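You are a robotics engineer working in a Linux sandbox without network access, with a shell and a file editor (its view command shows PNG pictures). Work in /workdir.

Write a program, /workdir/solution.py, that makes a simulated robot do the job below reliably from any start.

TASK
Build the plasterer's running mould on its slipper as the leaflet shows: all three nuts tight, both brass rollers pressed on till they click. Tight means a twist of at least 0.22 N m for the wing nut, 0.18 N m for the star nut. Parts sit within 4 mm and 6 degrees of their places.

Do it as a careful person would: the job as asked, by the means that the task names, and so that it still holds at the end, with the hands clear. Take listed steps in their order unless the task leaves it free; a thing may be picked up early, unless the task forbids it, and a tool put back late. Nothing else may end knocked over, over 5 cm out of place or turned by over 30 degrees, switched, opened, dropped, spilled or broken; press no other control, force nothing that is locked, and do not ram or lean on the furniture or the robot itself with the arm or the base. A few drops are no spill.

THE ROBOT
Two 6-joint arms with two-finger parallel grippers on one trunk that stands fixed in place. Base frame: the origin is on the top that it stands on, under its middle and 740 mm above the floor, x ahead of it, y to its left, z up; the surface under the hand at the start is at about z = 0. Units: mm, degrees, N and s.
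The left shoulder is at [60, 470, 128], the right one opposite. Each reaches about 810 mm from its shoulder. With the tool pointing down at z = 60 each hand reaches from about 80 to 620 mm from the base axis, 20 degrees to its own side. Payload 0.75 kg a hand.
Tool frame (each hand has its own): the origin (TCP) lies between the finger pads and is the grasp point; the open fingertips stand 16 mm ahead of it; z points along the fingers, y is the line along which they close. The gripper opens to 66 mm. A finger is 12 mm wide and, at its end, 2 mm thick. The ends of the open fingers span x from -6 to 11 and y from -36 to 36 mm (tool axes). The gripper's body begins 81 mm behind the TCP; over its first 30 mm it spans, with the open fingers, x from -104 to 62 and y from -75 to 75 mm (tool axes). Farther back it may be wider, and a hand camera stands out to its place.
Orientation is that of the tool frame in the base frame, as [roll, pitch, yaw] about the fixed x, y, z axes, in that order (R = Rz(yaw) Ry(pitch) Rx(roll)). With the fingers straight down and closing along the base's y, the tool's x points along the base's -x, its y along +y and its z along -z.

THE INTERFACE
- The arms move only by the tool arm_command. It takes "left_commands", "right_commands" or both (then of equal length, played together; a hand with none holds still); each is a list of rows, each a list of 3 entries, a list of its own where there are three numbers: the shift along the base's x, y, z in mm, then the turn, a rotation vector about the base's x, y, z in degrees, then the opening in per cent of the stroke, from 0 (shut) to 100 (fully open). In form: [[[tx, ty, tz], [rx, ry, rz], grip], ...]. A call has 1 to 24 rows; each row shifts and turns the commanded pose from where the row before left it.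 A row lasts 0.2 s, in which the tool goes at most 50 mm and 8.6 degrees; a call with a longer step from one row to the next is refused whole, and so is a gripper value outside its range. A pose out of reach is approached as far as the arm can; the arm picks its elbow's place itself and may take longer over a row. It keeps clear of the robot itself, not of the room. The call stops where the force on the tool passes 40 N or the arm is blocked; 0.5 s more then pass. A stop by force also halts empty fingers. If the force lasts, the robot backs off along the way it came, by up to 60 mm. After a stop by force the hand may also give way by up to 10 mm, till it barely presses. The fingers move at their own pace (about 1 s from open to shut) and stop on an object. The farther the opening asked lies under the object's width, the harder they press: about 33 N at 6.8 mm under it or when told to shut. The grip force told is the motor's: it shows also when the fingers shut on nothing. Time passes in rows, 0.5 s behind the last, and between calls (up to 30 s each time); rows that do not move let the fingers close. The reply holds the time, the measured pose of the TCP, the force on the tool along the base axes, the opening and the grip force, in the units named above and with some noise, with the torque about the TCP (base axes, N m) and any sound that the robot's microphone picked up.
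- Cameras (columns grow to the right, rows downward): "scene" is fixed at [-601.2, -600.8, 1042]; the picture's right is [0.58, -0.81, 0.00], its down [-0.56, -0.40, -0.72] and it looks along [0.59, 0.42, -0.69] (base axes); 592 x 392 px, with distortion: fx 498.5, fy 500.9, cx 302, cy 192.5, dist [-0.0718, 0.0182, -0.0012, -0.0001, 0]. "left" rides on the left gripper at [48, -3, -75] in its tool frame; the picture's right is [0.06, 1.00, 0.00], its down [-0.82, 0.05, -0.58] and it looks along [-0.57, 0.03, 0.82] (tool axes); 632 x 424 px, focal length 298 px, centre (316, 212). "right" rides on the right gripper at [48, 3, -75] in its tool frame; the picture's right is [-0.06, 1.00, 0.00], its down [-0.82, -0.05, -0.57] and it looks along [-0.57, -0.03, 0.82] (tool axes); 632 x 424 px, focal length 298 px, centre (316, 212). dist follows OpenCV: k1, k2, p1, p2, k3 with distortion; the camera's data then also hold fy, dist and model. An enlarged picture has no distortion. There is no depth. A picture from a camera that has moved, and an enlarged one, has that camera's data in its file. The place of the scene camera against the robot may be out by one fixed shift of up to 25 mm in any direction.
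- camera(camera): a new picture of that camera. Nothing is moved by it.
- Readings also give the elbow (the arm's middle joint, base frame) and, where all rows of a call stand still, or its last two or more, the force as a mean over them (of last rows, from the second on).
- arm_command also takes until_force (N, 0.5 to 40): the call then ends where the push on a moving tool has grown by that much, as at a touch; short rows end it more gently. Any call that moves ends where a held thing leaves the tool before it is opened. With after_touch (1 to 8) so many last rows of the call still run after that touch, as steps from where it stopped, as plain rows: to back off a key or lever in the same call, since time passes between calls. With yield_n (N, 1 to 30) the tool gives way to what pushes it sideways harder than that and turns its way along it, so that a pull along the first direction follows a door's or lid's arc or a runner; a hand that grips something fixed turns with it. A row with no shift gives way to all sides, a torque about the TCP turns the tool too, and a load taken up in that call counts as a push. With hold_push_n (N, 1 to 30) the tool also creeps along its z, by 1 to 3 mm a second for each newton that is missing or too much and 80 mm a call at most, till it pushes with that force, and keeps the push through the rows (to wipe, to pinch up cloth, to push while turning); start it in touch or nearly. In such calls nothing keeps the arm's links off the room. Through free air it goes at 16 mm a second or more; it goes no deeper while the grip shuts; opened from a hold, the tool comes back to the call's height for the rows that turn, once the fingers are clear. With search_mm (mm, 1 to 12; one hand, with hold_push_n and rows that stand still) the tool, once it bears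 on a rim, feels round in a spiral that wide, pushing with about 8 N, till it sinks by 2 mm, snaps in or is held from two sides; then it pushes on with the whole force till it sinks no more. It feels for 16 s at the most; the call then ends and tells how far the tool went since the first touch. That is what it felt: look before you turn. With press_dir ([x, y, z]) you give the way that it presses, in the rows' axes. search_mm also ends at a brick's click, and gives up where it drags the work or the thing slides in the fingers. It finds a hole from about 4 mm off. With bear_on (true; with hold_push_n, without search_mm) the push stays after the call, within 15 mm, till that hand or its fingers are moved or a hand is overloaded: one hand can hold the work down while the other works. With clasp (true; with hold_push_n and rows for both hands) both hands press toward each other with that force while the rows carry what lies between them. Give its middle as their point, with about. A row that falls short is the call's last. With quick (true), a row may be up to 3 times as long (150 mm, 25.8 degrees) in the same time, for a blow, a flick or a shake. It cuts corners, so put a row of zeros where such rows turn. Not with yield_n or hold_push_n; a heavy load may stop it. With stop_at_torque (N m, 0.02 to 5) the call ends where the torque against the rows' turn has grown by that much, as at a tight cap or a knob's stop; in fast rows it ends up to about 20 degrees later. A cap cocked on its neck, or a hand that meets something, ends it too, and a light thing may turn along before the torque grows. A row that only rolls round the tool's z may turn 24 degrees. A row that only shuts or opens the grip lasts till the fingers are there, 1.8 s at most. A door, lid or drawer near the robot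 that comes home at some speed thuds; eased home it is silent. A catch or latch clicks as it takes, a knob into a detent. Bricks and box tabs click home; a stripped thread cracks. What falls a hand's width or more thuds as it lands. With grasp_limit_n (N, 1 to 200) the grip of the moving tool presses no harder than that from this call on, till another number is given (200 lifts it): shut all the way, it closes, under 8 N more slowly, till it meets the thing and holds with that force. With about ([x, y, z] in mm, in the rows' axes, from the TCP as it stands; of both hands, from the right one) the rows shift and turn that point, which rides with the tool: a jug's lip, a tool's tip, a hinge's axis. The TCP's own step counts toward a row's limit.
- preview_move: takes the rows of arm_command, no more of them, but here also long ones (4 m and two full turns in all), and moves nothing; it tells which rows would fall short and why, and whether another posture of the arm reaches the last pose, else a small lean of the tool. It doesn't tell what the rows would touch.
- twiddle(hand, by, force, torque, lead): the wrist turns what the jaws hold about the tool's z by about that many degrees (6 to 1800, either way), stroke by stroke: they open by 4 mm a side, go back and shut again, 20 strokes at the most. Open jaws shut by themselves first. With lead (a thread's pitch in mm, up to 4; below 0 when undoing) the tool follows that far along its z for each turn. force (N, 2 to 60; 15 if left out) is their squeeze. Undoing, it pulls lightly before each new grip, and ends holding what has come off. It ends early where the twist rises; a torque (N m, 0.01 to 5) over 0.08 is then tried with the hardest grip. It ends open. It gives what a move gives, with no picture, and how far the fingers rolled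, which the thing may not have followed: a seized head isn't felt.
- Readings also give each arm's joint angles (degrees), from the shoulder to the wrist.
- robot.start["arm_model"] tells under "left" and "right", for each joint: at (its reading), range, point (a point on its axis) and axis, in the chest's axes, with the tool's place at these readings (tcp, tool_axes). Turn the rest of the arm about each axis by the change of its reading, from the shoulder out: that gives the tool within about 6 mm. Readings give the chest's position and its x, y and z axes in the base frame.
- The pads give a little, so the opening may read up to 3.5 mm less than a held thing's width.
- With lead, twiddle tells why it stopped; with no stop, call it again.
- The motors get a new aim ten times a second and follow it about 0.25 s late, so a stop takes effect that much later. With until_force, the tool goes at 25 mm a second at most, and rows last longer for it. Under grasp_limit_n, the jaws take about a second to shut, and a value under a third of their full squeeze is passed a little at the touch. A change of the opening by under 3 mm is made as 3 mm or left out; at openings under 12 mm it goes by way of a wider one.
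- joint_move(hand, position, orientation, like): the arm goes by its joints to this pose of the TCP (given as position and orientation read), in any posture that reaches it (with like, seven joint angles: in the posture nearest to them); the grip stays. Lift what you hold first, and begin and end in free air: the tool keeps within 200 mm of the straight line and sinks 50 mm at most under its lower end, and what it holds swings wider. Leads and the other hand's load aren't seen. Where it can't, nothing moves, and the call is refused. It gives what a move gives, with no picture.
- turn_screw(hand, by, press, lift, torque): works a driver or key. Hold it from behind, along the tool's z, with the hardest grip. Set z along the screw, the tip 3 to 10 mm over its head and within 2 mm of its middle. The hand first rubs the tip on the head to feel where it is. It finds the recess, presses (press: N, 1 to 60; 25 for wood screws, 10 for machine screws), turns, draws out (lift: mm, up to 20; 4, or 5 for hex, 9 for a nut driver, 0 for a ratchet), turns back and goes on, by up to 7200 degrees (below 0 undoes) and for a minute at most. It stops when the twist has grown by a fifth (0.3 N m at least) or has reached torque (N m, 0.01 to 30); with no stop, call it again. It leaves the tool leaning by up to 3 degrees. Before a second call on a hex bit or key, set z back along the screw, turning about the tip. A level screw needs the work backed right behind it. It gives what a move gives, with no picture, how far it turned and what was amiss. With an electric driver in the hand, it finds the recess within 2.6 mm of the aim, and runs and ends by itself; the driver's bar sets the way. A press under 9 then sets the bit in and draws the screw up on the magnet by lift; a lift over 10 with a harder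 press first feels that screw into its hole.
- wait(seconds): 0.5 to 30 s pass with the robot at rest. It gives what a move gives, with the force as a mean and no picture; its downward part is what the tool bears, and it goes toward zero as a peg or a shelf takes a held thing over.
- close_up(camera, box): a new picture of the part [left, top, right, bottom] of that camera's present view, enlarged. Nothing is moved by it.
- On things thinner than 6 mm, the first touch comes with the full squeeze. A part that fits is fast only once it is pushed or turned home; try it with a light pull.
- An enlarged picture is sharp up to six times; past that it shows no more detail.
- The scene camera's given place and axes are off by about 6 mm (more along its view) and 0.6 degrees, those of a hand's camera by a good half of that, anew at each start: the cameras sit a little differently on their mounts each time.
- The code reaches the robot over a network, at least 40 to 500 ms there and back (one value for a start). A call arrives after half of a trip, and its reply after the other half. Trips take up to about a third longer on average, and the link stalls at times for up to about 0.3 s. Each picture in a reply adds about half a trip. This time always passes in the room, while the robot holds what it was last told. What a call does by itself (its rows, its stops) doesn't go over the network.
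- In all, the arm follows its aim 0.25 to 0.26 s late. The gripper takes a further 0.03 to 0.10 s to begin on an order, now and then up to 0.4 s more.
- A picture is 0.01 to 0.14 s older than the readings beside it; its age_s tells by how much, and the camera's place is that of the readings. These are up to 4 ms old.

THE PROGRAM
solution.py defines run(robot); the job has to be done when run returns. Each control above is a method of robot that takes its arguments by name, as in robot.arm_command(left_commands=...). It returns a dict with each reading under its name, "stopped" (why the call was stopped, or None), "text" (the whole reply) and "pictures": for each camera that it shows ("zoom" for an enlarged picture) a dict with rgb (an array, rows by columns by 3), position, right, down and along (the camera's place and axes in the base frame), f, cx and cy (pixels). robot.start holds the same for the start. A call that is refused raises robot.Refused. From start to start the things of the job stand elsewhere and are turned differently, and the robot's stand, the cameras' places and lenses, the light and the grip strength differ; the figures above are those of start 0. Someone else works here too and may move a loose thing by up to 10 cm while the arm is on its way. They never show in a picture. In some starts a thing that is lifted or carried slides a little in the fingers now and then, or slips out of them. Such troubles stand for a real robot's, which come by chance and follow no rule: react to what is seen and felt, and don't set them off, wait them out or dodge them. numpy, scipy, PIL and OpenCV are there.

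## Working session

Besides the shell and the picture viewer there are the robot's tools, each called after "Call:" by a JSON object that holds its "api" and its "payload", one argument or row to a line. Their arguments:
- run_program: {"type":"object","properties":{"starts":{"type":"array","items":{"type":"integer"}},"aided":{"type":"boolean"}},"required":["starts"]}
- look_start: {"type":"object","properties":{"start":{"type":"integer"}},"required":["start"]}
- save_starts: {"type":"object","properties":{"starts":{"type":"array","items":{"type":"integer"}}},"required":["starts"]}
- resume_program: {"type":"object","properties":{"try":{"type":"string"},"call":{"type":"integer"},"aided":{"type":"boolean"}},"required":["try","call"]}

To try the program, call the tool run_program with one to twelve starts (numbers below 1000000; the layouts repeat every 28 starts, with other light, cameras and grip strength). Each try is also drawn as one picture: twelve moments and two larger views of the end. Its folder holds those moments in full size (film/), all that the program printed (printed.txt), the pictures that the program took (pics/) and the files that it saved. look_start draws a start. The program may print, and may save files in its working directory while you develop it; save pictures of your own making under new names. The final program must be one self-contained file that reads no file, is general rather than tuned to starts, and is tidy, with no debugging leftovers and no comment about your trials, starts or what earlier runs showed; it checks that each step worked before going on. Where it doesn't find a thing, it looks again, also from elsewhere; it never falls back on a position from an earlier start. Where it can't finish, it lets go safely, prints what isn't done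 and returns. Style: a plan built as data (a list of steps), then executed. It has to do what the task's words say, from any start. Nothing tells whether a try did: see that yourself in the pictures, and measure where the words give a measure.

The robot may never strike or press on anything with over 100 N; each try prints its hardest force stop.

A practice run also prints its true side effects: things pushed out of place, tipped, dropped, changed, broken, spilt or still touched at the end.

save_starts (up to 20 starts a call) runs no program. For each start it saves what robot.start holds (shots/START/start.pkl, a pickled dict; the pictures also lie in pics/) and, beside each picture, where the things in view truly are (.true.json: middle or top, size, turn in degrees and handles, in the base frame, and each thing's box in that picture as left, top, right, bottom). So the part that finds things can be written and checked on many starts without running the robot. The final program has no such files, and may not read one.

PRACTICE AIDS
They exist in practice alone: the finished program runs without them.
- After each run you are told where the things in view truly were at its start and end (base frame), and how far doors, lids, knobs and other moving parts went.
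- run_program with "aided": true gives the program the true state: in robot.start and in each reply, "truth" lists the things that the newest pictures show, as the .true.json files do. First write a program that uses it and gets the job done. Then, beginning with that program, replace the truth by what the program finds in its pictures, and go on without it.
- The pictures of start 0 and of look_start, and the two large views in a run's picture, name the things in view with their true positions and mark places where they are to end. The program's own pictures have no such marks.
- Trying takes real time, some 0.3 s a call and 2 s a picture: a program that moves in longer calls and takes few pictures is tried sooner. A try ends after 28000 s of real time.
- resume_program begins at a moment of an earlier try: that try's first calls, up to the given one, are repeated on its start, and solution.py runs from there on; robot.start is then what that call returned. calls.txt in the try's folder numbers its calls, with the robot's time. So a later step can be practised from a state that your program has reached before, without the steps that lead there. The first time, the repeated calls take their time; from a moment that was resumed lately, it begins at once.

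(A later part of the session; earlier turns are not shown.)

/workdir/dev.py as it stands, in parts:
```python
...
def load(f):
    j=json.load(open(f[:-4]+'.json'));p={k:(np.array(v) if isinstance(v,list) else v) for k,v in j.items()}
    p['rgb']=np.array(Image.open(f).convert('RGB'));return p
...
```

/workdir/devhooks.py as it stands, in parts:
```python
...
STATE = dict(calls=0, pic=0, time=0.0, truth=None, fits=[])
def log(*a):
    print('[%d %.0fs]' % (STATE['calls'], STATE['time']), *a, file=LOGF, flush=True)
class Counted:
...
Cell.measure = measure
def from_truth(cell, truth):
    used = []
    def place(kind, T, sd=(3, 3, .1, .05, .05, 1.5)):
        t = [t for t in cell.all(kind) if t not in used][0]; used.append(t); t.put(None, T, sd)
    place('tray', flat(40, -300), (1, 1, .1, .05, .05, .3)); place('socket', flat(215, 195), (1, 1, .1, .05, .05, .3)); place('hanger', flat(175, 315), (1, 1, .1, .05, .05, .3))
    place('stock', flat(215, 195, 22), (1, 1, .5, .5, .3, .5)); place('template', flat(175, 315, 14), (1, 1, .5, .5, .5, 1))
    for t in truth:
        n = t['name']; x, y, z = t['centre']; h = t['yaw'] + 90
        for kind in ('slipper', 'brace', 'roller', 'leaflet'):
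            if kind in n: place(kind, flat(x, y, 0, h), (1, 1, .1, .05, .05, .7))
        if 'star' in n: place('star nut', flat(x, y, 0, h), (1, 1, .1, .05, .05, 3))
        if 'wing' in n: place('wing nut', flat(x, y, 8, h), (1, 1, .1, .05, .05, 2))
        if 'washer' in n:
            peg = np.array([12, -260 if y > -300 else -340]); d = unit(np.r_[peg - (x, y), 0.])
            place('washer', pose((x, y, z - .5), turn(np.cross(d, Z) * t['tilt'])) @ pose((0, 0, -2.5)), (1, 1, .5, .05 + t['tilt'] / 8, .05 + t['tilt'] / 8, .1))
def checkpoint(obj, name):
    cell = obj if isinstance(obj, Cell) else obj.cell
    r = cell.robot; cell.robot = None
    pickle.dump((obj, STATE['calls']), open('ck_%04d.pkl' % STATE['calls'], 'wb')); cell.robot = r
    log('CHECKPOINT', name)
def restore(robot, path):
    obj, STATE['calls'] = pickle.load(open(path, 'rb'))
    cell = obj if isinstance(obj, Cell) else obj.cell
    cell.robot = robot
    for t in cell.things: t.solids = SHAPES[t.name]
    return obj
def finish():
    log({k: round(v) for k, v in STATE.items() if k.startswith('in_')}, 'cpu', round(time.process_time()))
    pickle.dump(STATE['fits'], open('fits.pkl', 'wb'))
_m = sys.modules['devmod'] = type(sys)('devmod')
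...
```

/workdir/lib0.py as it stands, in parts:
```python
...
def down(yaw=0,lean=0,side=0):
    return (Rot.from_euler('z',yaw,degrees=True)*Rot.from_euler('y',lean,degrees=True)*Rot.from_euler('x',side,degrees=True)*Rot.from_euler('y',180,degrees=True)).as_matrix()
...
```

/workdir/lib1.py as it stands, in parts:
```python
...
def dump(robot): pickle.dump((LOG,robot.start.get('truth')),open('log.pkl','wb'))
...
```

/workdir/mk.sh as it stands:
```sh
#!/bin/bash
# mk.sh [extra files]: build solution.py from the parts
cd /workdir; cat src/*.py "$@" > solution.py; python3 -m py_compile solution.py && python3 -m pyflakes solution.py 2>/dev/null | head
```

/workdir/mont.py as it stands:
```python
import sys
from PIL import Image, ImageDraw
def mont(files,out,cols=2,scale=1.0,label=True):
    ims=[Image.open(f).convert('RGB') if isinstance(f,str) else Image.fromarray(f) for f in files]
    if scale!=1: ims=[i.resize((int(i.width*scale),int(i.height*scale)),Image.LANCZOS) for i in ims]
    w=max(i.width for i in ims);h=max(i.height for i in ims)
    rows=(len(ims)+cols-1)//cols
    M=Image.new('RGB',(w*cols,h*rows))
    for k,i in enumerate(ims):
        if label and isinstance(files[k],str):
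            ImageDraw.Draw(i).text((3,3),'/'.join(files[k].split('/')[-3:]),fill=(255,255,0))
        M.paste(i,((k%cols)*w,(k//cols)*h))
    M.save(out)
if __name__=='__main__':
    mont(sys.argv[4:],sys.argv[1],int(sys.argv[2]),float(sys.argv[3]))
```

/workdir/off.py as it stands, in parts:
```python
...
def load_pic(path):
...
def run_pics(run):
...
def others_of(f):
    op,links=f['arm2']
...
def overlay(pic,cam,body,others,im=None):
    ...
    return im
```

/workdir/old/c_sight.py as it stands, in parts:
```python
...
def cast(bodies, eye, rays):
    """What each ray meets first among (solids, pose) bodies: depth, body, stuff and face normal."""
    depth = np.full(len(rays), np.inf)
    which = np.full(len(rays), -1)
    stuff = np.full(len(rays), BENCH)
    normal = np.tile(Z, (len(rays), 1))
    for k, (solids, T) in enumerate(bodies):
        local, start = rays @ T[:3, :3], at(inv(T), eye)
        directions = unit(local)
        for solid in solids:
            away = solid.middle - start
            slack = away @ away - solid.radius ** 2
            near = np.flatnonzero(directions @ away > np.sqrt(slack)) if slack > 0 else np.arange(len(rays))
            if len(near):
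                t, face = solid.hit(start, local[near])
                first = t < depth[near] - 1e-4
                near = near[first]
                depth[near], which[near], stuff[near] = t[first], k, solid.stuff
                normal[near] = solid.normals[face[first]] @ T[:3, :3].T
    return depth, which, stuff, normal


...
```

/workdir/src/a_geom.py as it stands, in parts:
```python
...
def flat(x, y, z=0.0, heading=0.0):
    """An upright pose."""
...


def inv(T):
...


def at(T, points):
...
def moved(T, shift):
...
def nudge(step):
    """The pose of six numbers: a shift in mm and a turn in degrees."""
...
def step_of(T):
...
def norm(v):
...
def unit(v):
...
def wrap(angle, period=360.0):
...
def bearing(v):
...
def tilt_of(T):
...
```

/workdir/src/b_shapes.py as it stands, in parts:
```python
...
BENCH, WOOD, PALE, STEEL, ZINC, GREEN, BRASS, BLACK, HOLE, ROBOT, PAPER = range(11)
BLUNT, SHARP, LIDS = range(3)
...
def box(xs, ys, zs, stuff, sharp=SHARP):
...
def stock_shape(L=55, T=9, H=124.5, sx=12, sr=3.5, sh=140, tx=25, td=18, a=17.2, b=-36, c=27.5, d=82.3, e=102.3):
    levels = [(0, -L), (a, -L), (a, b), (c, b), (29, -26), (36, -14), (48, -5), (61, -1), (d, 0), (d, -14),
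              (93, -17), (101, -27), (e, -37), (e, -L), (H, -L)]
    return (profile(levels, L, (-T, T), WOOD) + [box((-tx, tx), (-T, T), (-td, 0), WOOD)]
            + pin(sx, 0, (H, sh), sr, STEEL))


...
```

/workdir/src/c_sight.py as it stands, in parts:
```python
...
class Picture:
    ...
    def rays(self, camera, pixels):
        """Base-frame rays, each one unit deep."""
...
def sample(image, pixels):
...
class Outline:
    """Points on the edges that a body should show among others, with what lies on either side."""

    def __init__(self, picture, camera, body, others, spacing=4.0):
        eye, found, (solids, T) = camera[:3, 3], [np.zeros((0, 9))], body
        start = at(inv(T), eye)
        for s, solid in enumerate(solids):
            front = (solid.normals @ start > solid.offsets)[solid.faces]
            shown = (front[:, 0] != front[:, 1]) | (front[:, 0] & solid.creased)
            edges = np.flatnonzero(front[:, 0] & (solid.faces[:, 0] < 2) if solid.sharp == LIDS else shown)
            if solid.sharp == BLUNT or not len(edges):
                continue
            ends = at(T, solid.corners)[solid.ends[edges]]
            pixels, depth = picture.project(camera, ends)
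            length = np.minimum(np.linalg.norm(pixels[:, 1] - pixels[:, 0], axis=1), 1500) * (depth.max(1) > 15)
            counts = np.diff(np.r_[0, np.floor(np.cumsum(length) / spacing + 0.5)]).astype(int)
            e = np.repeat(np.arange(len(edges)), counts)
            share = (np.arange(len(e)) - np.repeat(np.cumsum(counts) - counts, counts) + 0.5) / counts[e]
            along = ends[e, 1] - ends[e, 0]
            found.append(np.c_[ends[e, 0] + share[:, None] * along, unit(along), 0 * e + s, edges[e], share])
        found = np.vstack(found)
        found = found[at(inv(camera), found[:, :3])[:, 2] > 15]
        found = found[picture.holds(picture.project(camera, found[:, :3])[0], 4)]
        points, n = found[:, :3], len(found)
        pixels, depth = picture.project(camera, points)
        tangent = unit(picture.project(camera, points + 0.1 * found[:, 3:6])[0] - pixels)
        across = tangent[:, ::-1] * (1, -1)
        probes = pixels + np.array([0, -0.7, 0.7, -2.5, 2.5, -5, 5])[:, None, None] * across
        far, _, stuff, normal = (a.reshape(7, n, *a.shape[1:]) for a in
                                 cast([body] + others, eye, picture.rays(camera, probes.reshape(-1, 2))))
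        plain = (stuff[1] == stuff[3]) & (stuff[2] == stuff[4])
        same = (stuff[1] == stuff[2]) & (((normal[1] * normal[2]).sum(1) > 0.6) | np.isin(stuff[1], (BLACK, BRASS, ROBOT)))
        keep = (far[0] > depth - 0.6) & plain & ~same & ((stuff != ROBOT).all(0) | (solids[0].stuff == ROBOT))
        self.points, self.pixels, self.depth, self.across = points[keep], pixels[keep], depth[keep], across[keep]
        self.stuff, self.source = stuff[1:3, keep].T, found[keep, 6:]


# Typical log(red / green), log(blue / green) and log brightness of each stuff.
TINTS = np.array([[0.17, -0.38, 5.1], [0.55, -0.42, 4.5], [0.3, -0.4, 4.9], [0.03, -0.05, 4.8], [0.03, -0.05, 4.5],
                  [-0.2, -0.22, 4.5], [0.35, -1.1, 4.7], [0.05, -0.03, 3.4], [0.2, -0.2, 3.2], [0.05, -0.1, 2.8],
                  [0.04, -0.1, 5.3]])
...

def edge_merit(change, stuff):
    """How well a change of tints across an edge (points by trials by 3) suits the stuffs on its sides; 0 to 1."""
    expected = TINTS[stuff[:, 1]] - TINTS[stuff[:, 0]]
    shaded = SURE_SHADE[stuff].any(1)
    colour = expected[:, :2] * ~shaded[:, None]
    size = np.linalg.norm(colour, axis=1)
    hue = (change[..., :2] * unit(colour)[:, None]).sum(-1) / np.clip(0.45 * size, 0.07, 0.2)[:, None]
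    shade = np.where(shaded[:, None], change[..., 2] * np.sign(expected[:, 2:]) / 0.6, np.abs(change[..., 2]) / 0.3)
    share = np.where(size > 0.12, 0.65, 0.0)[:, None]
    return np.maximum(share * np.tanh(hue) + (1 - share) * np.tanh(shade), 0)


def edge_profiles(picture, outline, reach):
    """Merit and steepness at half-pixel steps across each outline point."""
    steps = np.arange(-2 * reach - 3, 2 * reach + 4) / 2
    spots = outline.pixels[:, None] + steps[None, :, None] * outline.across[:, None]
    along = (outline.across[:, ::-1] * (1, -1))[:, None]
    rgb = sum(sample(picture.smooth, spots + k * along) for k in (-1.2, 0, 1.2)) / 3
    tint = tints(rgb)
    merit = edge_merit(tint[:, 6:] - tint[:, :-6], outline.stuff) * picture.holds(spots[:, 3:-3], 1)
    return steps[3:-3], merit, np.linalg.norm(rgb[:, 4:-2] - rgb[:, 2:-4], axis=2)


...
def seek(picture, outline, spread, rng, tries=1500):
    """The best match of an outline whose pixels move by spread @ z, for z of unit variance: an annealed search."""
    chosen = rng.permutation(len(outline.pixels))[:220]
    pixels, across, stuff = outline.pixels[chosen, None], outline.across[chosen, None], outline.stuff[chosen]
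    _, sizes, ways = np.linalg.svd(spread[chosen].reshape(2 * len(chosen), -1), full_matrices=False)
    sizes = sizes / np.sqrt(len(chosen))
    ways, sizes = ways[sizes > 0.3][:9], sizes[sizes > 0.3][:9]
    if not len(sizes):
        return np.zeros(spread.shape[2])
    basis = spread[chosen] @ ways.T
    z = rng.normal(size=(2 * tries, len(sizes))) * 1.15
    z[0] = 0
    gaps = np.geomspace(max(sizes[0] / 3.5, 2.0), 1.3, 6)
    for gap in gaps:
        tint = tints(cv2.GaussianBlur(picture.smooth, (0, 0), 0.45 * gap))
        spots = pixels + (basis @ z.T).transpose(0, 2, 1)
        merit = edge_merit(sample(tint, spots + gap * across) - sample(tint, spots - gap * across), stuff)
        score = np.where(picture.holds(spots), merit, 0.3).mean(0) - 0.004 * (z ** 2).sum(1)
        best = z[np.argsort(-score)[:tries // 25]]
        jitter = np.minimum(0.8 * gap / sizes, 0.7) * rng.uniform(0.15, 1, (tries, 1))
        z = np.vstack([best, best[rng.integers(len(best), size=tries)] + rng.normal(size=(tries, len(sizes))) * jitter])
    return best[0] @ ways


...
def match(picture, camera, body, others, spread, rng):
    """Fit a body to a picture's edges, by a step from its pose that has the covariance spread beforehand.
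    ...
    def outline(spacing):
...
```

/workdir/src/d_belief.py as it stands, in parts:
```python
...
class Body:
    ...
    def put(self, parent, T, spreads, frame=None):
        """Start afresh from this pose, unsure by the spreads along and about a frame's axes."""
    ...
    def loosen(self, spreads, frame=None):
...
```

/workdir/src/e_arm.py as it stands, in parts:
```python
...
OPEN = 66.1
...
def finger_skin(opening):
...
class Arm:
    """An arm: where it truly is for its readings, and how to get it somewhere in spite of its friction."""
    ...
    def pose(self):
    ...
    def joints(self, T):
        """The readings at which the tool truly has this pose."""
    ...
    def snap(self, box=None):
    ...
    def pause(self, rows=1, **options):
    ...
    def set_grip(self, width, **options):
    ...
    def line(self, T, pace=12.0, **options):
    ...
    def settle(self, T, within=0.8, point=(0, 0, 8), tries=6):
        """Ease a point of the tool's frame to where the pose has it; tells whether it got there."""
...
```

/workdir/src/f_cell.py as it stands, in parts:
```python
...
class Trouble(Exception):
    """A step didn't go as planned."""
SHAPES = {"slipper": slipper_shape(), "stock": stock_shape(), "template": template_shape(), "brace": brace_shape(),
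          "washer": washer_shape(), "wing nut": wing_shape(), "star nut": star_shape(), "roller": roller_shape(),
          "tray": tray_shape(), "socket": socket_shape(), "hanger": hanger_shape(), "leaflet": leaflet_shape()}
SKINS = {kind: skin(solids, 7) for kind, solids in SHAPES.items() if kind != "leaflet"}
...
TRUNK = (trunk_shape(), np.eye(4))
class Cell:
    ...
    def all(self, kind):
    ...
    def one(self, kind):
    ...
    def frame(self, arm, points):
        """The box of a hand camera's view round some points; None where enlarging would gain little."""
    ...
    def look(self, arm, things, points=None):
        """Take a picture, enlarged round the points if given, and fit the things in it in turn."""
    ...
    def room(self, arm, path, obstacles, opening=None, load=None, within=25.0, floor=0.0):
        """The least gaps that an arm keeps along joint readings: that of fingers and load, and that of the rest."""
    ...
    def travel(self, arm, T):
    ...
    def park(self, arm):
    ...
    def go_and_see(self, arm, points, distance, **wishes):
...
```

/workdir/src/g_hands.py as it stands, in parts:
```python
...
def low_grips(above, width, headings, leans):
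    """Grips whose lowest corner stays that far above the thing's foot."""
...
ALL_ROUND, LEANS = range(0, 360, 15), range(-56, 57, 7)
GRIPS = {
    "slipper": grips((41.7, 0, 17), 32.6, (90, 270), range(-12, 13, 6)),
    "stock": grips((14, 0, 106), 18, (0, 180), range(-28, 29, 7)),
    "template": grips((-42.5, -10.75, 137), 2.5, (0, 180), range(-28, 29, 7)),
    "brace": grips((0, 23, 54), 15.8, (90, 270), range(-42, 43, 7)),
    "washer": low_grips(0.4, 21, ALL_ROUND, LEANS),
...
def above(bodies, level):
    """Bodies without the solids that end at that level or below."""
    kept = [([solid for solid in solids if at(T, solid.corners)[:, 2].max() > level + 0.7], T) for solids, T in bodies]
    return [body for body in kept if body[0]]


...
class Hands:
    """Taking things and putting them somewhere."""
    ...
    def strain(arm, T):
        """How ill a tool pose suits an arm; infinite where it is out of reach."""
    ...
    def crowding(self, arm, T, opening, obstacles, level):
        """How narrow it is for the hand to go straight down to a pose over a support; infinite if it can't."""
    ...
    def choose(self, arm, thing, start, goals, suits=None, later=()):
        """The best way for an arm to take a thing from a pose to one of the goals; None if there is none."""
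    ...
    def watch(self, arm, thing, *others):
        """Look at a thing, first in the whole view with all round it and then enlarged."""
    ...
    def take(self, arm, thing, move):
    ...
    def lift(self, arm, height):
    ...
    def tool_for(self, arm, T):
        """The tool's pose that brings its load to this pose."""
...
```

```bash
cd /workdir && python3 - <<'E'
p='src/c_sight.py'; s=open(p).read()
s=s.replace('''        self.points, self.pixels, self.depth, self.across = points[keep], pixels[keep], depth[keep], across[keep]
        self.stuff, self.source = stuff[1:3, keep].T, found[keep, 6:]
''','''        swap = (far[2] < far[1])[keep, None]
        self.points, self.pixels, self.depth = points[keep], pixels[keep], depth[keep]
        self.across = np.where(swap, -across[keep], across[keep])
        self.stuff = np.where(swap, stuff[2:0:-1, keep].T, stuff[1:3, keep].T)
''')
s=s.replace('''"""Points on the edges that a body should show among others, with what lies on either side."""''','''"""Points on the edges that a body should show among others, with the stuffs on their near and far sides."""''')
s=s.replace('''        eye, found, (solids, T) = camera[:3, 3], [np.zeros((0, 9))], body''','''        eye, found, (solids, T) = camera[:3, 3], [np.zeros((0, 6))], body''')
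s=s.replace("for s, solid in enumerate(solids):\n            front","for solid in solids:\n            front")
s=s.replace("unit(along), 0 * e + s, edges[e], share])","unit(along)])")
s=s.replace('''def edge_merit(change, stuff):
    """How well a change of tints across an edge (points by trials by 3) suits the stuffs on its sides; 0 to 1."""
    expected = TINTS[stuff[:, 1]] - TINTS[stuff[:, 0]]
''','''def edge_merit(near, far, stuff):
    """How well the tints on both sides of an edge (points by trials by 3) suit the stuffs there; 0 to 1.
    A thing's own tint with its shadow beyond suits as well."""
    change, expected = far - near, TINTS[stuff[:, 1]] - TINTS[stuff[:, 0]]
''')
s=s.replace('''    return np.maximum(share * np.tanh(hue) + (1 - share) * np.tanh(shade), 0)
''','''    likeness = np.exp(-((near[..., :2] - TINTS[stuff[:, :1], :2]) ** 2).sum(-1) / 0.06) * ~shaded[:, None]
    shadow = likeness * np.tanh(-change[..., 2] / 0.4)
    return np.maximum(share * np.tanh(hue) + (1 - share) * np.tanh(shade), shadow.clip(0))
''')
s=s.replace("edge_merit(tint[:, 6:] - tint[:, :-6], outline.stuff)","edge_merit(tint[:, :-6], tint[:, 6:], outline.stuff)")
s=s.replace("edge_merit(sample(tint, spots + gap * across) - sample(tint, spots - gap * across), stuff)","edge_merit(sample(tint, spots - gap * across), sample(tint, spots + gap * across), stuff)")
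s=s.replace("TINTS = np.array([[0.17, -0.38, 5.1], [0.55, -0.42, 4.5]","TINTS = np.array([[0.17, -0.38, 5.1], [0.52, -0.43, 4.5]")
open(p,'w').write(s)
E
python3 t1.py
```

```text
22 left q 0.61->0.99 [ 0.19  0.2   0.36  0.11 -0.27 -0.  ] sd [0.07 0.18 0.22 0.13 0.33 0.07] [213.39 -22.19  -1.05   0.02  -0.16  16.13]
23 left q 0.62->0.99 [ 0.16  0.21  0.3   0.07 -0.21  0.  ] sd [0.07 0.18 0.22 0.13 0.33 0.07] [212.05 -23.28  -0.01  -0.01  -0.06  16.1 ]
29 left q 0.44->0.92 [ 0.09  0.1   0.11  0.02 -0.03  0.01] sd [0.05 0.19 0.22 0.13 0.28 0.06] [212.37 -22.99   0.02  -0.05   0.02  16.1 ]
36 left q 0.53->0.96 [ 0.05  0.22  0.3   0.16 -0.29  0.05] sd [0.05 0.2  0.2  0.17 0.29 0.06] [208.26  -8.15   0.07   0.12  -0.46   0.9 ]
39 left q 0.48->0.95 [ 0.02  0.11  0.13  0.09 -0.16  0.05] sd [0.05 0.21 0.23 0.17 0.31 0.06] [208.04  -6.58   0.29   0.05  -0.28   0.05]
42 left q 0.65->1.00 [ 0.31  0.24  0.57  0.18 -0.22 -0.04] sd [0.11 0.21 0.34 0.19 0.43 0.08] [208.15  -7.01  -0.18  -0.01  -0.07   0.06]
59 left q 0.69->0.94 [-4.15  0.21 -0.08 -0.24  0.31 -0.02] sd [0.15 0.38 0.2  0.35 0.32 0.11] [212.53  -6.88  -0.14   0.04  -0.3    0.09]
66 left q 0.67->0.98 [-3.    0.39 -0.89  0.02 -0.02  0.11] sd [0.94 1.91 2.47 0.86 0.99 0.33] [209.03  -7.11  -0.13  -0.01   0.03   0.03]
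70 right q 0.87->0.86 [ 0.02  1.48 -0.56  0.49  0.16 -0.02] sd [0.2  0.49 0.39 0.18 0.21 0.1 ] [205.81  -4.89   0.33   0.22   0.1    0.4 ]
71 right q 0.61->0.67 [-0.13 -0.55  0.1  -0.45 -0.23 -0.1 ] sd [0.16 0.58 0.25 0.16 0.15 0.09] [208.59  -6.66  -0.4    0.05   0.02  -0.01]
81 right q 0.89->0.84 [-0.03  1.29  1.    0.95  0.01 -0.01] sd [0.21 0.4  0.62 0.23 0.21 0.11] [208.47  -6.17  -0.     0.04  -0.05   0.05]
84 right q 0.88->0.89 [ 0.36  1.42 -1.    0.26 -0.33 -0.18] sd [0.22 0.54 0.45 0.17 0.22 0.11] [208.47  -6.29  -0.08   0.    -0.06   0.02]
```

View /workdir/v/a.png

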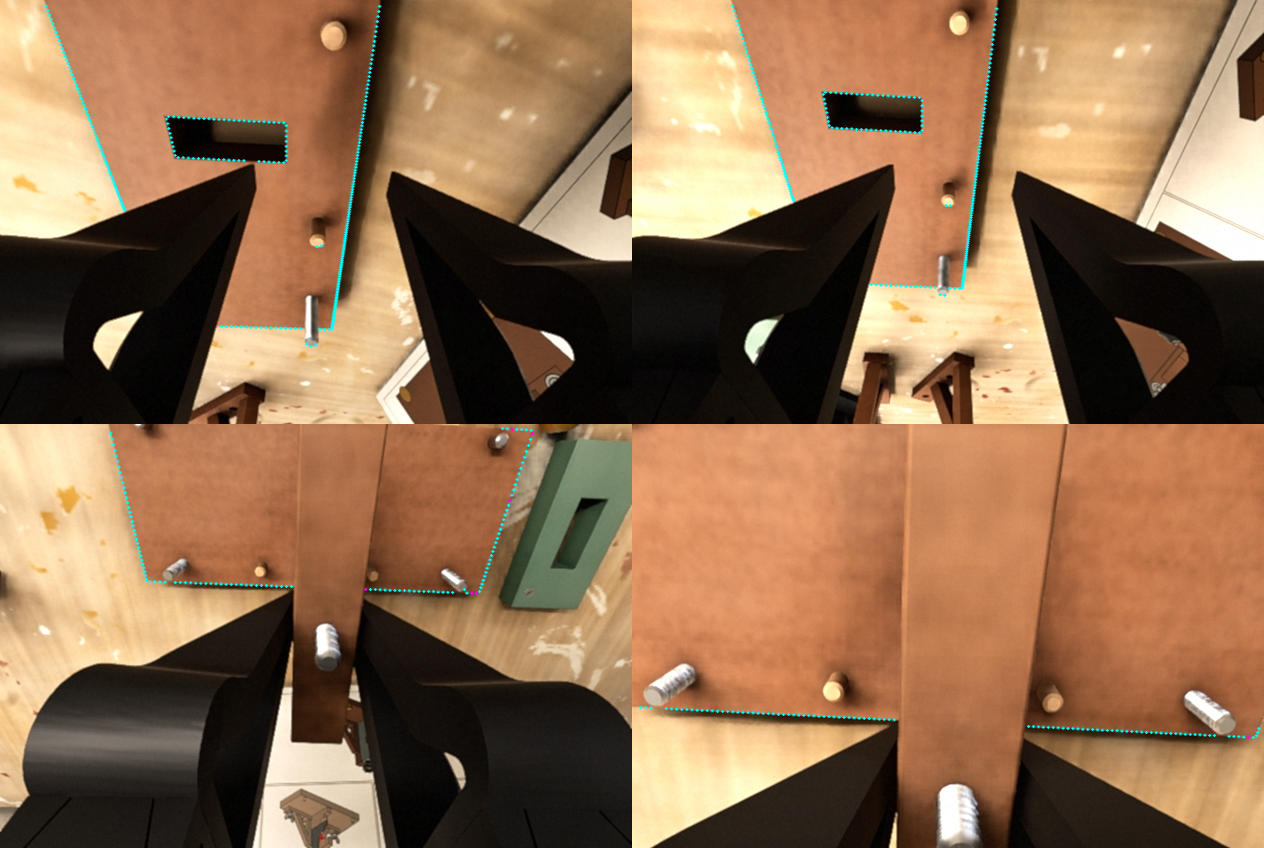

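```bash
cd /workdir && cat > t2.py <<'E'
exec(open('off.py').read())
run='runs/011_start2';P=run_pics(run);F=pickle.load(open(run+'/fits.pkl','rb'))
f=[f for f in F if f['pic']==71 and f['kind']=='stock'][0]
pic=load_pic(P[71]);sol=stock_shape();body=[s for s in sol if s.corners[:,2].min()>-1]
m=match(pic,f['cam'],(body,f['T']),others_of(f),np.diag(np.square([2,3,2,1,1,1.])),rng);print(m.quality,m.step)
T=f['T']@nudge(m.step);im=overlay(pic,f['cam'],(body,T),others_of(f))
# back-project chosen pixels on planes y=const of the stock
cam=inv(T)@f['cam']
for name,px in dict(left_top=(164,210),left_bot=(163,150),left_ch=(169,143),right_top=(387,176),right_bot=(381,118),right_ch=(376,108),sh=(280,192)).items():
    r=pic.rays(cam,[px])[0];print(name,[np.round(cam[:3,3]+r*(y-cam[1,3])/r[1],1)[[0,2]] for y in(-9,-8,-7)])
Image.fromarray(im[60:300,120:600]).resize((1440,720),Image.BICUBIC).point(lambda v:255*(v/255)**.6).save('v/a.png')
E
python3 t2.py
```

```text
0.7842323651452282 [ 1.84  1.4   0.75  0.76 -1.18  0.29]
left_top [array([24.6, -1.3]), array([25. , -1.7]), array([25.4, -2.1])]
left_bot [array([ 24.5, -15.6]), array([ 24.9, -16.1]), array([ 25.3, -16.6])]
left_ch [array([ 23. , -17.1]), array([ 23.4, -17.6]), array([ 23.8, -18.1])]
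right_top [array([-25.2,  -0.2]), array([-25. ,  -0.6]), array([-24.8,  -1.1])]
right_bot [array([-25.3, -13.5]), array([-25.1, -14. ]), array([-25. , -14.5])]
right_ch [array([-24.5, -16.1]), array([-24.3, -16.6]), array([-24.1, -17. ])]
sh [array([-2. , -0.8]), array([-1.7, -1.2]), array([-1.4, -1.6])]
```

View /workdir/v/a.png

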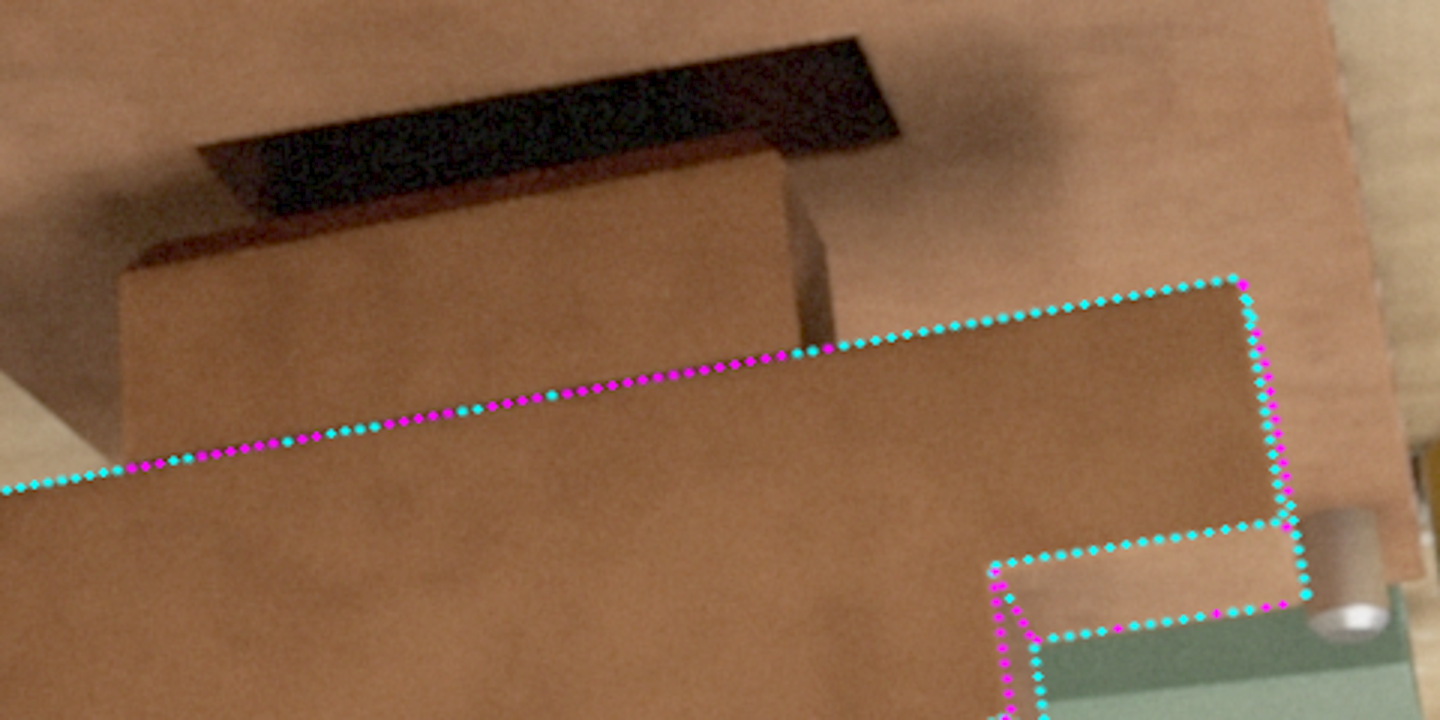

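```bash
cd /workdir && python3 - <<'E'
p='src/b_shapes.py'; s=open(p).read()
s=s.replace("[box((-tx, tx), (-T, T), (-td, 0), WOOD)]","[box((-tx, tx), (-T, T), (2 - td, 0), WOOD), box((2 - tx, tx - 2), (2 - T, T - 2), (-td, 2 - td), WOOD, BLUNT)]")
open(p,'w').write(s)
p='src/g_hands.py'; s=open(p).read()
s+='''
    def let_go(self, arm, parent, T, spreads):
        """Open the fingers, note the load as resting in that pose, and rise clear of it."""
        thing = arm.load
        arm.set_grip(min(arm.opening + 9, OPEN))
        thing.put(parent, T, spreads)
        arm.load = None
        tips = at(arm.pose, finger_skin(arm.opening))[:, 2].min()
        self.lift(arm, max(at(T, SKINS[thing.name])[:, 2].max() + 16 - tips, 20))

    def lower(self, arm, goal, entry):
        """Let the load down in short, light steps; gives how far above the goal it stopped."""
        thing, aside = arm.load, np.zeros(3)
        for step in (4, 4, 6, 7, 7, 7, 7, 7):
            before = thing.pose[2, 3] - goal[2, 3]
            arm.line(self.tool_for(arm, moved(goal, aside + Z * max(min(before, entry) - step, -1.5))), 6, free=False)
            off = thing.pose[:3, 3] - goal[:3, 3]
            log('   lower', step_of(inv(goal) @ thing.pose))
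            if off[2] < 0.7 or before - off[2] < 1.0:
                break
            if off[2] < entry - 2.5:
                aside = off * (1, 1, 0)
        return off[2]

    def seat(self, arm, goal, entry, mouth, side):
        """Bring the load over its place and let it down."""
        cell, thing = self.cell, arm.load
        slipper = cell.one("slipper")
        near = [slipper] + [body for body in cell.things if body.parent is slipper and norm(body.pose[:3, 3] - goal()[:3, 3]) < 130]
        cell.travel(arm, self.tool_for(arm, goal() @ pose(np.array(side) + Z * (entry + 16))))
        arm.pause()
        cell.look(arm, near + [thing])
        arm.settle(self.tool_for(arm, moved(goal(), Z * (entry + 6))), 1.5, at(thing.local, mouth), 2)
        spots = np.vstack([at(thing.pose, SKINS[thing.name]), at(goal(), [mouth])])
        for attempt in range(5):
            cell.look(arm, [thing] + near, spots)
            arm.settle(self.tool_for(arm, moved(goal(), Z * (entry + 3))), 0.6, at(thing.local, mouth))
            log('   aligned', step_of(inv(goal()) @ thing.pose))
            height = self.lower(arm, goal(), entry)
            if height < entry - 3:
                return height
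            arm.line(self.tool_for(arm, moved(goal(), Z * (entry + 5))))
            thing.loosen((0.5, 0.5, 0.5, 1, 1, 0.5))
        raise Trouble("the %s doesn't go on" % thing.name)
'''
open(p,'w').write(s)
E
cat > exp2.py <<'E'
def show(c,A,name,pts=None):
    p=A.snap(None if pts is None else c.frame(A,pts)); Image.fromarray(p.rgb).save('v_%04d_%s.jpg'%(STATE['calls'],name))
def run(robot):
    robot=Counted(robot);t0=time.time()
    c=restore(robot,'/workdir/runs/011_start2/ck_0042.pkl');L,R=c.arms;H=Hands(c)
    S,K=c.one('slipper'),c.one('stock')
    def fit(A,t,local,entry,mouth,side,turns,rise):
        goals=[S.pose@local@flat(0,0,0,a) for a in turns]
        m=H.choose(A,t,t.pose,goals);log('move',t.name,step_of(m.grip.pose),m.opening)
        loc=inv(S.pose)@m.goal
        H.take(A,t,m);log('opening',A.opening);H.lift(A,rise);H.watch(A,t);log('in hand',step_of(inv(m.grip.pose)@inv(t.local)))
        h=H.seat(A,lambda:S.pose@loc,entry,mouth,side)
        H.let_go(A,S,S.pose@loc,(.4,.4,1.5,.5,.5,.5));S.loosen((.5,.5,0,0,0,.3));H.watch(A,t,S);log('seated',step_of(inv(loc)@t.local))
        checkpoint(c,t.name)
    try:
        fit(L,K,flat(0,0,22),18,(0,0,-18),(0,0,0),[0],40);c.park(L)
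        fit(R,c.all('brace')[0],flat(42,-65.8,22),31,(0,-41,0),(0,-10,0),[0],30)
        fit(R,c.all('washer')[0],flat(42,-107,33.6),19.4,(0,0,0),(0,0,0),ALL_ROUND,30)
        t=c.all('wing nut')[0];loc=flat(42,-107,38.6)
        goals=[S.pose@loc@flat(0,0,0,a) for a in ALL_ROUND]
        m=H.choose(R,t,t.pose,[flat(250,-250,0,a) for a in ALL_ROUND]);log('move',t.name,step_of(m.grip.pose),m.opening)
        H.take(R,t,m);log('opening',R.opening);H.lift(R,30);H.watch(R,t)
        checkpoint(c,'wing held')
    except Exception: log(traceback.format_exc())
    finish();print('real',time.time()-t0)
E
./mk.sh devhooks.py exp2.py
```

```text
(no output)
```

Call:
{"api": "resume_program", "payload": {
  "try": "011_start2",
  "call": 42,
  "aided": true
}}

```text
start 2: the program ran to its end; ended at 139 s after 74 calls; force stops 0; side effects: none; picture: runs/012_start2/film.png
truly, at the start (base frame, mm): mould slipper middle [212.0, -24.0, 27.0], turned -74.0 degrees; mould stock middle [215.0, 195.0, 83.0], turned -90.0 degrees; zinc template middle [161.0, 314.0, 89.0], turned -90.0 degrees; mould brace middle [177.0, -349.0, 48.0], turned -92.0 degrees; thick washer middle [23.0, -282.0, 11.0], turned -101.0 degrees; mould brace middle [256.0, -340.0, 48.0], turned -117.0 degrees; thick washer middle [16.0, -320.0, 11.0], turned -88.0 degrees; wing nut middle [81.0, -267.0, 20.0], turned -61.0 degrees; guide roller middle [136.0, 157.0, 9.0], turned -88.0 degrees; wing nut middle [67.0, -329.0, 20.0], turned -98.0 degrees; guide roller middle [-2.0, 285.0, 9.0], turned -76.0 degrees; star nut middle [-5.0, 228.0, 15.0], turned -63.0 degrees; masking tape roll middle [510.0, 450.0, 18.0], turned -90.0 degrees; leaflet middle [485.0, -46.0,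 133.0], turned -86.0 degrees
truly, at the end (base frame, mm): mould slipper middle [208.0, -8.0, 27.0], turned -90.0 degrees; mould stock middle [208.0, -8.0, 83.0], turned -89.0 degrees; zinc template middle [161.0, 314.0, 89.0], turned -90.0 degrees; mould brace middle [250.0, -73.0, 70.0], turned -90.0 degrees; thick washer middle [23.0, -282.0, 11.0], turned -101.0 degrees; mould brace middle [256.0, -340.0, 48.0], turned -117.0 degrees; thick washer middle [16.0, -320.0, 11.0], turned -88.0 degrees; wing nut middle [81.0, -267.0, 20.0], turned -61.0 degrees; guide roller middle [136.0, 157.0, 9.0], turned -88.0 degrees; wing nut middle [67.0, -329.0, 20.0], turned -98.0 degrees; guide roller middle [-2.0, 285.0, 9.0], turned -76.0 degrees; star nut middle [-5.0, 228.0, 15.0], turned -63.0 degrees; leaflet middle [485.0, -46.0, 133.0], turned -86.0 degrees; masking tape roll middle [510.0, 450.0, 18.0], turned -90.0 degrees
real 141.55267214775085
```

```bash
cd /workdir && cat > lg.sh <<'E'
#!/bin/bash
# lg.sh run [all]: the log without the good fits
python3 - "$@" <<'P'
import sys,re
import numpy as np
for l in open('/workdir/runs/%s/log.txt'%sys.argv[1]):
    m=re.match(r'\[(\d+).*fit \d+ (\w+) (.*) q ([\d.]+) n (\d+) step \[(.*?)\] sd \[(.*?)\]',l)
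    if m and len(sys.argv)<3:
        st=np.array(m[6].split(),float);sd=np.array(m[7].split(),float)
        if float(m[4])>=.7 and (np.abs(st)<2.5*sd+.15).all(): continue
    print(re.sub(r' +',' ',l.rstrip())[:200])
P
E
chmod +x lg.sh; ./lg.sh 012_start2
```

```text
[42 0s] move stock [ 18.4 0. 116. -0. -173. -0. ] 32
[46 65s] fit 46 left socket q 0.52 n 138 step [-1.2 -2.7 -1.2 -0.4 0.1 0.2] sd [1.5 1.3 1.2 0.3 0.3 0.3]
[47 65s] fit 47 left stock q 0.66 n 239 step [-0. 0.1 0. -0.1 0. 0. ] sd [0.5 0.2 0.8 0.1 0.3 0.2]
[47 65s] fit 47 left socket q 0.54 n 139 step [ 0.1 -0.2 -0.2 -0. -0. -0. ] sd [0.5 0.2 0.7 0.1 0.2 0.2]
[54 73s] opening 17.7
[57 74s] in hand [-0.1 0.2 1.1 0.7 -0.9 0.1]
[69 88s] aligned [-0.4 0.4 21.3 0.1 -0.3 -0.4]
[70 89s] lower [-0.7 -0.8 13.1 -0.3 0.1 0.1]
[71 90s] lower [-0.2 -1.5 10.2 -0.4 -0. 0.1]
[72 90s] lower [ 0.4 -1.7 5.7 -0.3 -0.1 0.1]
[73 91s] lower [ 0.7 -2. 0.7 -0.2 -0.1 0. ]
[74 92s] lower [ 0.8 -2. 0.4 -0.2 -0.1 0. ]
[78 95s] seated [-0. -0.1 -0.3 0.3 0. -0. ]
[78 95s] CHECKPOINT stock
[79 101s] move brace [ 0. 24.8 64.8 -123.7 123.7 7.6] 29.8
[84 106s] fit 84 right tray q 0.68 n 191 step [-0. -0. 0. -0. 0. -0.] sd [0.2 0.6 0.3 0.2 0.1 0.2]
[90 112s] opening 15.1
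[93 114s] in hand [ 0.6 -0. 0.9 -0.2 -0.5 0.1]
[105 128s] aligned [-2. -0.4 35.6 0. 0.3 -0. ]
[106 129s] lower [-0.5 0.2 27.9 -0. -0.1 0.2]
[107 130s] lower [ 0. 0.8 25.1 0.3 -0.1 -0.2]
[108 131s] lower [-0.2 1.3 20.6 0.2 -0.1 -0.1]
[109 132s] lower [ 0.2 1.4 15.1 0.1 0. -0.1]
[110 132s] lower [ 0.5 1.6 9.2 0.1 -0.1 0.1]
[111 134s] lower [ 0. 1.8 2.5 0.1 -0.1 0.1]
[112 134s] lower [-0.4 2.1 0.2 0.2 0. -0. ]
[115 138s] fit 115 right slipper q 0.61 n 120 step [ 0.1 -0. -0.1 -0. -0. 0. ] sd [0.8 0.9 0.6 0.2 0.2 0.4]
[116 138s] fit 116 right slipper q 0.64 n 140 step [-0. -0.2 -0. -0. 0. 0.1] sd [0.2 0.6 0.4 0.2 0.2 0.2]
[116 138s] seated [-0.2 0.1 1.5 -0.1 -0. -0.3]
[116 138s] CHECKPOINT brace
[116 138s] Traceback (most recent call last):
 File "solution.py", line 1288, in run
 fit(R,c.all('washer')[0],flat(42,-107,33.6),19.4,(0,0,0),(0,0,0),ALL_ROUND,30)
 ~~~^^^^^^^^^^^^^^^^^^^^^^^^^^^^^^^^^^^^^^^^^^^^^^^^^^^^^^^^^^^^^^^^^^^^^^^^^^^
 File "solution.py", line 1279, in fit
 m=H.choose(A,t,t.pose,goals);log('move',t.name,step_of(m.grip.pose),m.opening)
 ^^^^^^
AttributeError: 'NoneType' object has no attribute 'grip'

[116 138s] {'in_arm_command': 107, 'in_camera': 22} cpu 12
```

```bash
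cd /workdir && cat >> off.py <<'E'
_m = sys.modules['devmod'] = type(sys)('devmod')
for _k, _v in list(globals().items()):
    if isinstance(_v, type) and _v.__module__ == __name__: setattr(_m, _k, _v)
def log(*a): print(*a)
def load_ck(path):
    obj,n=pickle.load(open(path,'rb'));cell=obj if isinstance(obj,Cell) else obj.cell
    for t in cell.things: t.solids=SHAPES[t.name]
    return obj
E
cat > t2.py <<'E'
exec(open('off.py').read())
c=load_ck('runs/012_start2/ck_0116.pkl');H=Hands(c);L,R=c.arms;S=c.one('slipper');t=c.all('washer')[0]
print(step_of(t.pose),step_of(c.one('tray').pose))
obs=[b.shape for b in c.things if b.known and b is not t]+[TRUNK]
for h in (0,165,180,195):
  for lean in (-35,-28,-21,21,28,35):
    g=low_grips(.4,21,[h],[lean])[0];T=t.pose@g.pose
    if H.strain(R,T)<99: print(h,lean,R.joints(T),H.strain(R,T),H.crowding(R,T,29,above(obs,8),8),c.room(R,[R.joints(T)],above(obs,8),29))
goal=S.pose@flat(42,-107,33.6)
for h in range(0,360,45):
  for lean in (-28,28):
    g=low_grips(.4,21,[h],[lean])[0];T=goal@g.pose
    if H.strain(R,T)<99: print('put',h,lean,H.strain(R,T),H.crowding(R,T,29,above(obs,33.6),33.6),c.room(R,[R.joints(T)],above(obs,33.6),29))
E
python3 t2.py
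```

```text
[  23. -282.    8.    0.    0.    0.] [  39.38 -303.12   -0.02   -0.01   -0.01   -0.1 ]
0 28 [ 70.98  -8.6  149.84  33.14  54.22  46.49] 0.2908599750988225 inf [-1.81 25.  ]
0 35 [ 65.36  -4.13 149.09  37.67  58.39  37.32] 0.21845704255087187 inf [-1.99 25.  ]
165 -35 [  64.2   -10.77  155.06   44.3    53.31 -134.75] 0.3711748741524039 2.6968883352421953 [ 1.54 25.  ]
165 -28 [  71.4   -14.57  154.68   37.9    49.16 -122.35] 0.4233433065174198 2.475772443001109 [ 1.74 25.  ]
180 -35 [  66.89   -5.66  149.46   37.76   58.43 -140.86] 0.361248662447001 inf [-1.98 24.3 ]
180 -28 [  72.79   -9.9   150.12   33.08   54.16 -131.42] 0.4875166626303326 inf [-1.8 25. ]
195 -35 [  70.74   -1.38  144.17   31.53   63.05 -146.4 ] 0.4079050652749455 inf [-2.02 25.  ]
put 0 -28 0.9902046616682774 inf [-1.15 16.73]
put 0 28 0.08901138570159206 inf [-1.15 16.57]
put 45 -28 0.16902520722408904 inf [-1.22 25.  ]
put 45 28 0.06023533135741351 inf [-4.93 -6.33]
put 90 -28 0.1536211882446838 inf [ 0.05 25.  ]
put 90 28 0.12723492346301632 inf [ 0.06 -6.95]
put 135 -28 0.20199297335946192 inf [-1.22 25.  ]
put 135 28 0.6718412859255543 inf [-5.23 -8.18]
put 180 -28 0.20463429473091466 inf [-1.16 16.76]
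put 225 -28 0.49666602535124316 inf [-4.47 -6.47]
put 225 28 0.29910370798804176 inf [-1.22 25.  ]
put 270 -28 0.293839714233411 inf [ 0.06 -7.06]
put 270 28 0.2298350550848603 inf [ 0.06 21.4 ]
put 315 -28 0.5704665736180747 inf [-4.72 -6.48]
put 315 28 0.16275410581661925 inf [-1.22 25.  ]
```

```bash
cd /workdir && python3 - <<'E'
p='src/g_hands.py'; s=open(p).read()
s=s.replace("> level + 0.7]","> level + 2]")
s=s.replace("        thing, aside = arm.load, np.zeros(3)\n","        thing = arm.load\n")
s=s.replace("moved(goal, aside + Z * max","moved(goal, Z * max")
s=s.replace("""            if off[2] < entry - 2.5:
                aside = off * (1, 1, 0)
""","")
open(p,'w').write(s)
p='devhooks.py'; s=open(p).read()
s=s.replace("def from_truth(","""_follow = Arm.follow
def follow(self, path, pace=30.0, free=True, **o):
    q0, a0, sag = self.q.copy(), self.aim.copy(), self.sag.copy()
    r = _follow(self, path, pace, free, **o)
    STATE.setdefault('moves', []).append(dict(call=STATE['calls'], side=self.side, q0=q0, a0=a0, sag=sag, path=np.array(path), aim=self.aim.copy(), q=self.q.copy(), free=free, load=self.load and self.load.name, stopped=r['stopped'], force=r[self.side + '_force']))
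    return r
Arm.follow = follow
def from_truth(""")
s=s.replace("    pickle.dump(STATE['fits'], open('fits.pkl', 'wb'))","    pickle.dump(STATE['fits'], open('fits.pkl', 'wb')); pickle.dump(STATE.get('moves'), open('moves.pkl', 'wb'))")
open(p,'w').write(s)
p='exp2.py'; s=open(p).read()
s=s.replace("011_start2/ck_0042","012_start2/ck_0116")
s=s.replace("        fit(L,K,","        #fit(L,K,").replace("        fit(R,c.all('brace')","        c.all('brace')[0].local=flat(42,-65.8,22)#fit(R,c.all('brace')")
s=s.replace("""        checkpoint(c,'wing held')
""","""        checkpoint(c,'wing held')
        g=m.grip;ok=[T for T in goals if H.strain(R,T@g.pose)<9];log('lean',tilt_of(g.pose),len(ok))
        spot=m.goal
        c.travel(R,H.tool_for(R,moved(spot,Z*25)));R.line(H.tool_for(R,moved(spot,Z*4)));H.lower(R,spot,3);H.let_go(R,None,spot,(1,1,.1,.05,.05,3));H.watch(R,t)
        GRIPS['wing nut']=low_grips(2.0, 15, (90, 270), [0])
        m=H.choose(R,t,t.pose,goals,suits=lambda T:abs(wrap(bearing(-T[:3,0])-75))<8);log('move',t.name,step_of(m.grip.pose),m.opening)
        loc=inv(S.pose)@m.goal
        H.take(R,t,m);log('opening',R.opening);H.lift(R,30);H.watch(R,t);log('in hand',step_of(inv(m.grip.pose)@inv(t.local)))
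        checkpoint(c,'wing upright')
        try: H.seat(R,lambda:S.pose@loc,14.4,(0,0,0),(0,0,0))
        except Trouble: pass
        checkpoint(c,'wing on')
        c.go_and_see(L,at(S.pose@loc,[[0,0,0],[0,0,30]]),160,slopes=(25,40));c.look(L,[S,t]);c.look(L,[t],at(S.pose@loc,[[0,0,-10],[0,0,50]]))
        checkpoint(c,'observer')
""")
open(p,'w').write(s)
E
sed -i 's/for attempt in range(5)/for attempt in range(3)/' src/g_hands.py; ./mk.sh devhooks.py exp2.py
```

```text
(no output)
```

Call:
{"api": "resume_program", "payload": {
  "try": "012_start2",
  "call": 116,
  "aided": true
}}

```text
start 2: the program ran to its end; ended at 153 s after 13 calls; force stops 0; side effects: none; picture: runs/013_start2/film.png
truly, at the start (base frame, mm): mould slipper middle [212.0, -24.0, 27.0], turned -74.0 degrees; mould stock middle [215.0, 195.0, 83.0], turned -90.0 degrees; zinc template middle [161.0, 314.0, 89.0], turned -90.0 degrees; mould brace middle [177.0, -349.0, 48.0], turned -92.0 degrees; thick washer middle [23.0, -282.0, 11.0], turned -101.0 degrees; mould brace middle [256.0, -340.0, 48.0], turned -117.0 degrees; thick washer middle [16.0, -320.0, 11.0], turned -88.0 degrees; wing nut middle [81.0, -267.0, 20.0], turned -61.0 degrees; guide roller middle [136.0, 157.0, 9.0], turned -88.0 degrees; wing nut middle [67.0, -329.0, 20.0], turned -98.0 degrees; guide roller middle [-2.0, 285.0, 9.0], turned -76.0 degrees; star nut middle [-5.0, 228.0, 15.0], turned -63.0 degrees; masking tape roll middle [510.0, 450.0, 18.0], turned -90.0 degrees; leaflet middle [485.0, -46.0, 133.0], turned -86.0 degrees
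truly, at the end (base frame, mm): mould slipper middle [208.0, -8.0, 27.0], turned -90.0 degrees; mould stock middle [208.0, -8.0, 83.0], turned -89.0 degrees; zinc template middle [161.0, 314.0, 89.0], turned -90.0 degrees; mould brace middle [250.0, -73.0, 70.0], turned -90.0 degrees; thick washer middle [23.0, -282.0, 11.0], turned -101.0 degrees; mould brace middle [256.0, -340.0, 48.0], turned -117.0 degrees; thick washer middle [16.0, -320.0, 11.0], turned -88.0 degrees; wing nut middle [81.0, -267.0, 20.0], turned -61.0 degrees; guide roller middle [136.0, 157.0, 9.0], turned -88.0 degrees; wing nut middle [67.0, -329.0, 20.0], turned -98.0 degrees; guide roller middle [-2.0, 285.0, 9.0], turned -76.0 degrees; star nut middle [-5.0, 228.0, 15.0], turned -63.0 degrees; masking tape roll middle [510.0, 450.0, 18.0], turned -90.0 degrees
real 20.38596773147583
```

```bash
cd /workdir && ./lg.sh 013_start2
```

```text
[116 0s] move washer [ 1.9 -1.1 17.9 -162.3 43.5 40.5] 35
[120 146s] fit 120 right tray q 0.97 n 292 step [-0.8 4.1 0.7 0.3 -0. -0.1] sd [1.1 1.4 1. 0.3 0.3 0.3]
[120 146s] fit 120 right washer q 0.44 n 93 step [-0.2 -1.8 0.6 0.1 0. -0. ] sd [1.2 1.1 0.6 0.2 0.2 0.2]
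[121 146s] fit 121 right washer q 0.51 n 194 step [-0.1 -2.1 0.2 0.1 -0.1 -0. ] sd [1.2 1.1 0.6 0.2 0.2 0.2]
[123 148s] arm_command {} stopped: None right hand out of reach, approached as far as the arm can: row 2 (row 2: the arm would meet the robot's body; short by 3.0 mm and 0.0 degrees)
[124 148s] fit 124 right washer q 0.90 n 182 step [ 1.5 -1.7 2.4 0.2 0. -0.1] sd [0.4 0.4 0.5 0.2 0.2 0.2]
[125 149s] arm_command {} stopped: None right hand out of reach, approached as far as the arm can: row 1 (row 1: the arm would meet the robot's body; short by 4.0 mm and 1.0 degrees)
[128 152s] arm_command {} stopped: None right hand out of reach, approached as far as the arm can: row 1 (row 1: the arm would meet the robot's body; short by 4.0 mm and 0.0 degrees)
[129 153s] Traceback (most recent call last):
 File "solution.py", line 1293, in run
 fit(R,c.all('washer')[0],flat(42,-107,33.6),19.4,(0,0,0),(0,0,0),ALL_ROUND,30)
 ~~~^^^^^^^^^^^^^^^^^^^^^^^^^^^^^^^^^^^^^^^^^^^^^^^^^^^^^^^^^^^^^^^^^^^^^^^^^^^
 File "solution.py", line 1286, in fit
 H.take(A,t,m);log('opening',A.opening);H.lift(A,rise);H.watch(A,t);log('in hand',step_of(inv(m.grip.pose)@inv(t.local)))
 ~~~~~~^^^^^^^
 File "solution.py", line 1139, in take
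 raise Trouble("the fingers missed the %s" % thing.name)
devmod.Trouble: the fingers missed the washer

[129 153s] {'in_arm_command': 15, 'in_camera': 1, 'in_close_up': 2} cpu 3
```

```bash
cd /workdir && python3 mont.py v/a.png 3 0.67 runs/013_start2/ov/*.jpg; python3 - <<'E'
import pickle,numpy as np
np.set_printoptions(precision=1,suppress=True,linewidth=200)
for m in pickle.load(open('runs/013_start2/moves.pkl','rb')): print(m['call'],m['path'][-1],m['aim'],m['q'])
E
```

```text
118 [  72.1  -26.   156.7   36.5   49.9 -103.2] [  72.5  -27.1  156.3   36.3   49.9 -102.9] [  71.8  -27.3  156.1   36.6   51.3 -103.1]
122 [  72.3  -25.2  157.1   37.7   48.6 -104.4] [  72.9  -24.2  157.1   37.5   47.4 -104.2] [  72.2  -25.1  156.9   37.5   49.1 -104.5]
123 [  72.3  -21.   158.7   41.5   44.1 -109.8] [  73.1  -20.   158.9   41.4   42.5 -109.5] [  72.3  -21.7  158.2   40.1   45.5 -108.5]
125 [  71.5  -21.4  159.    41.3   44.5 -110.3] [  71.9  -19.8  159.6   42.4   41.8 -111. ] [  72.2  -21.6  158.5   40.6   45.1 -108.9]
126 [  71.5  -21.4  159.    41.3   44.5 -110.3] [  71.3  -19.7  160.    43.    41.3 -112. ] [  72.2  -21.6  158.5   40.6   45.1 -108.9]
127 [  71.5  -21.4  159.    41.3   44.5 -110.3] [  70.8  -19.5  160.3   43.6   40.8 -113.1] [  72.2  -21.6  158.5   40.6   45.1 -108.9]
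128 [  71.5  -20.9  159.2   41.9   43.9 -111. ] [  70.2  -18.8  160.9   44.7   39.7 -114.9] [  72.2  -21.6  158.6   40.6   45.1 -109. ]
```

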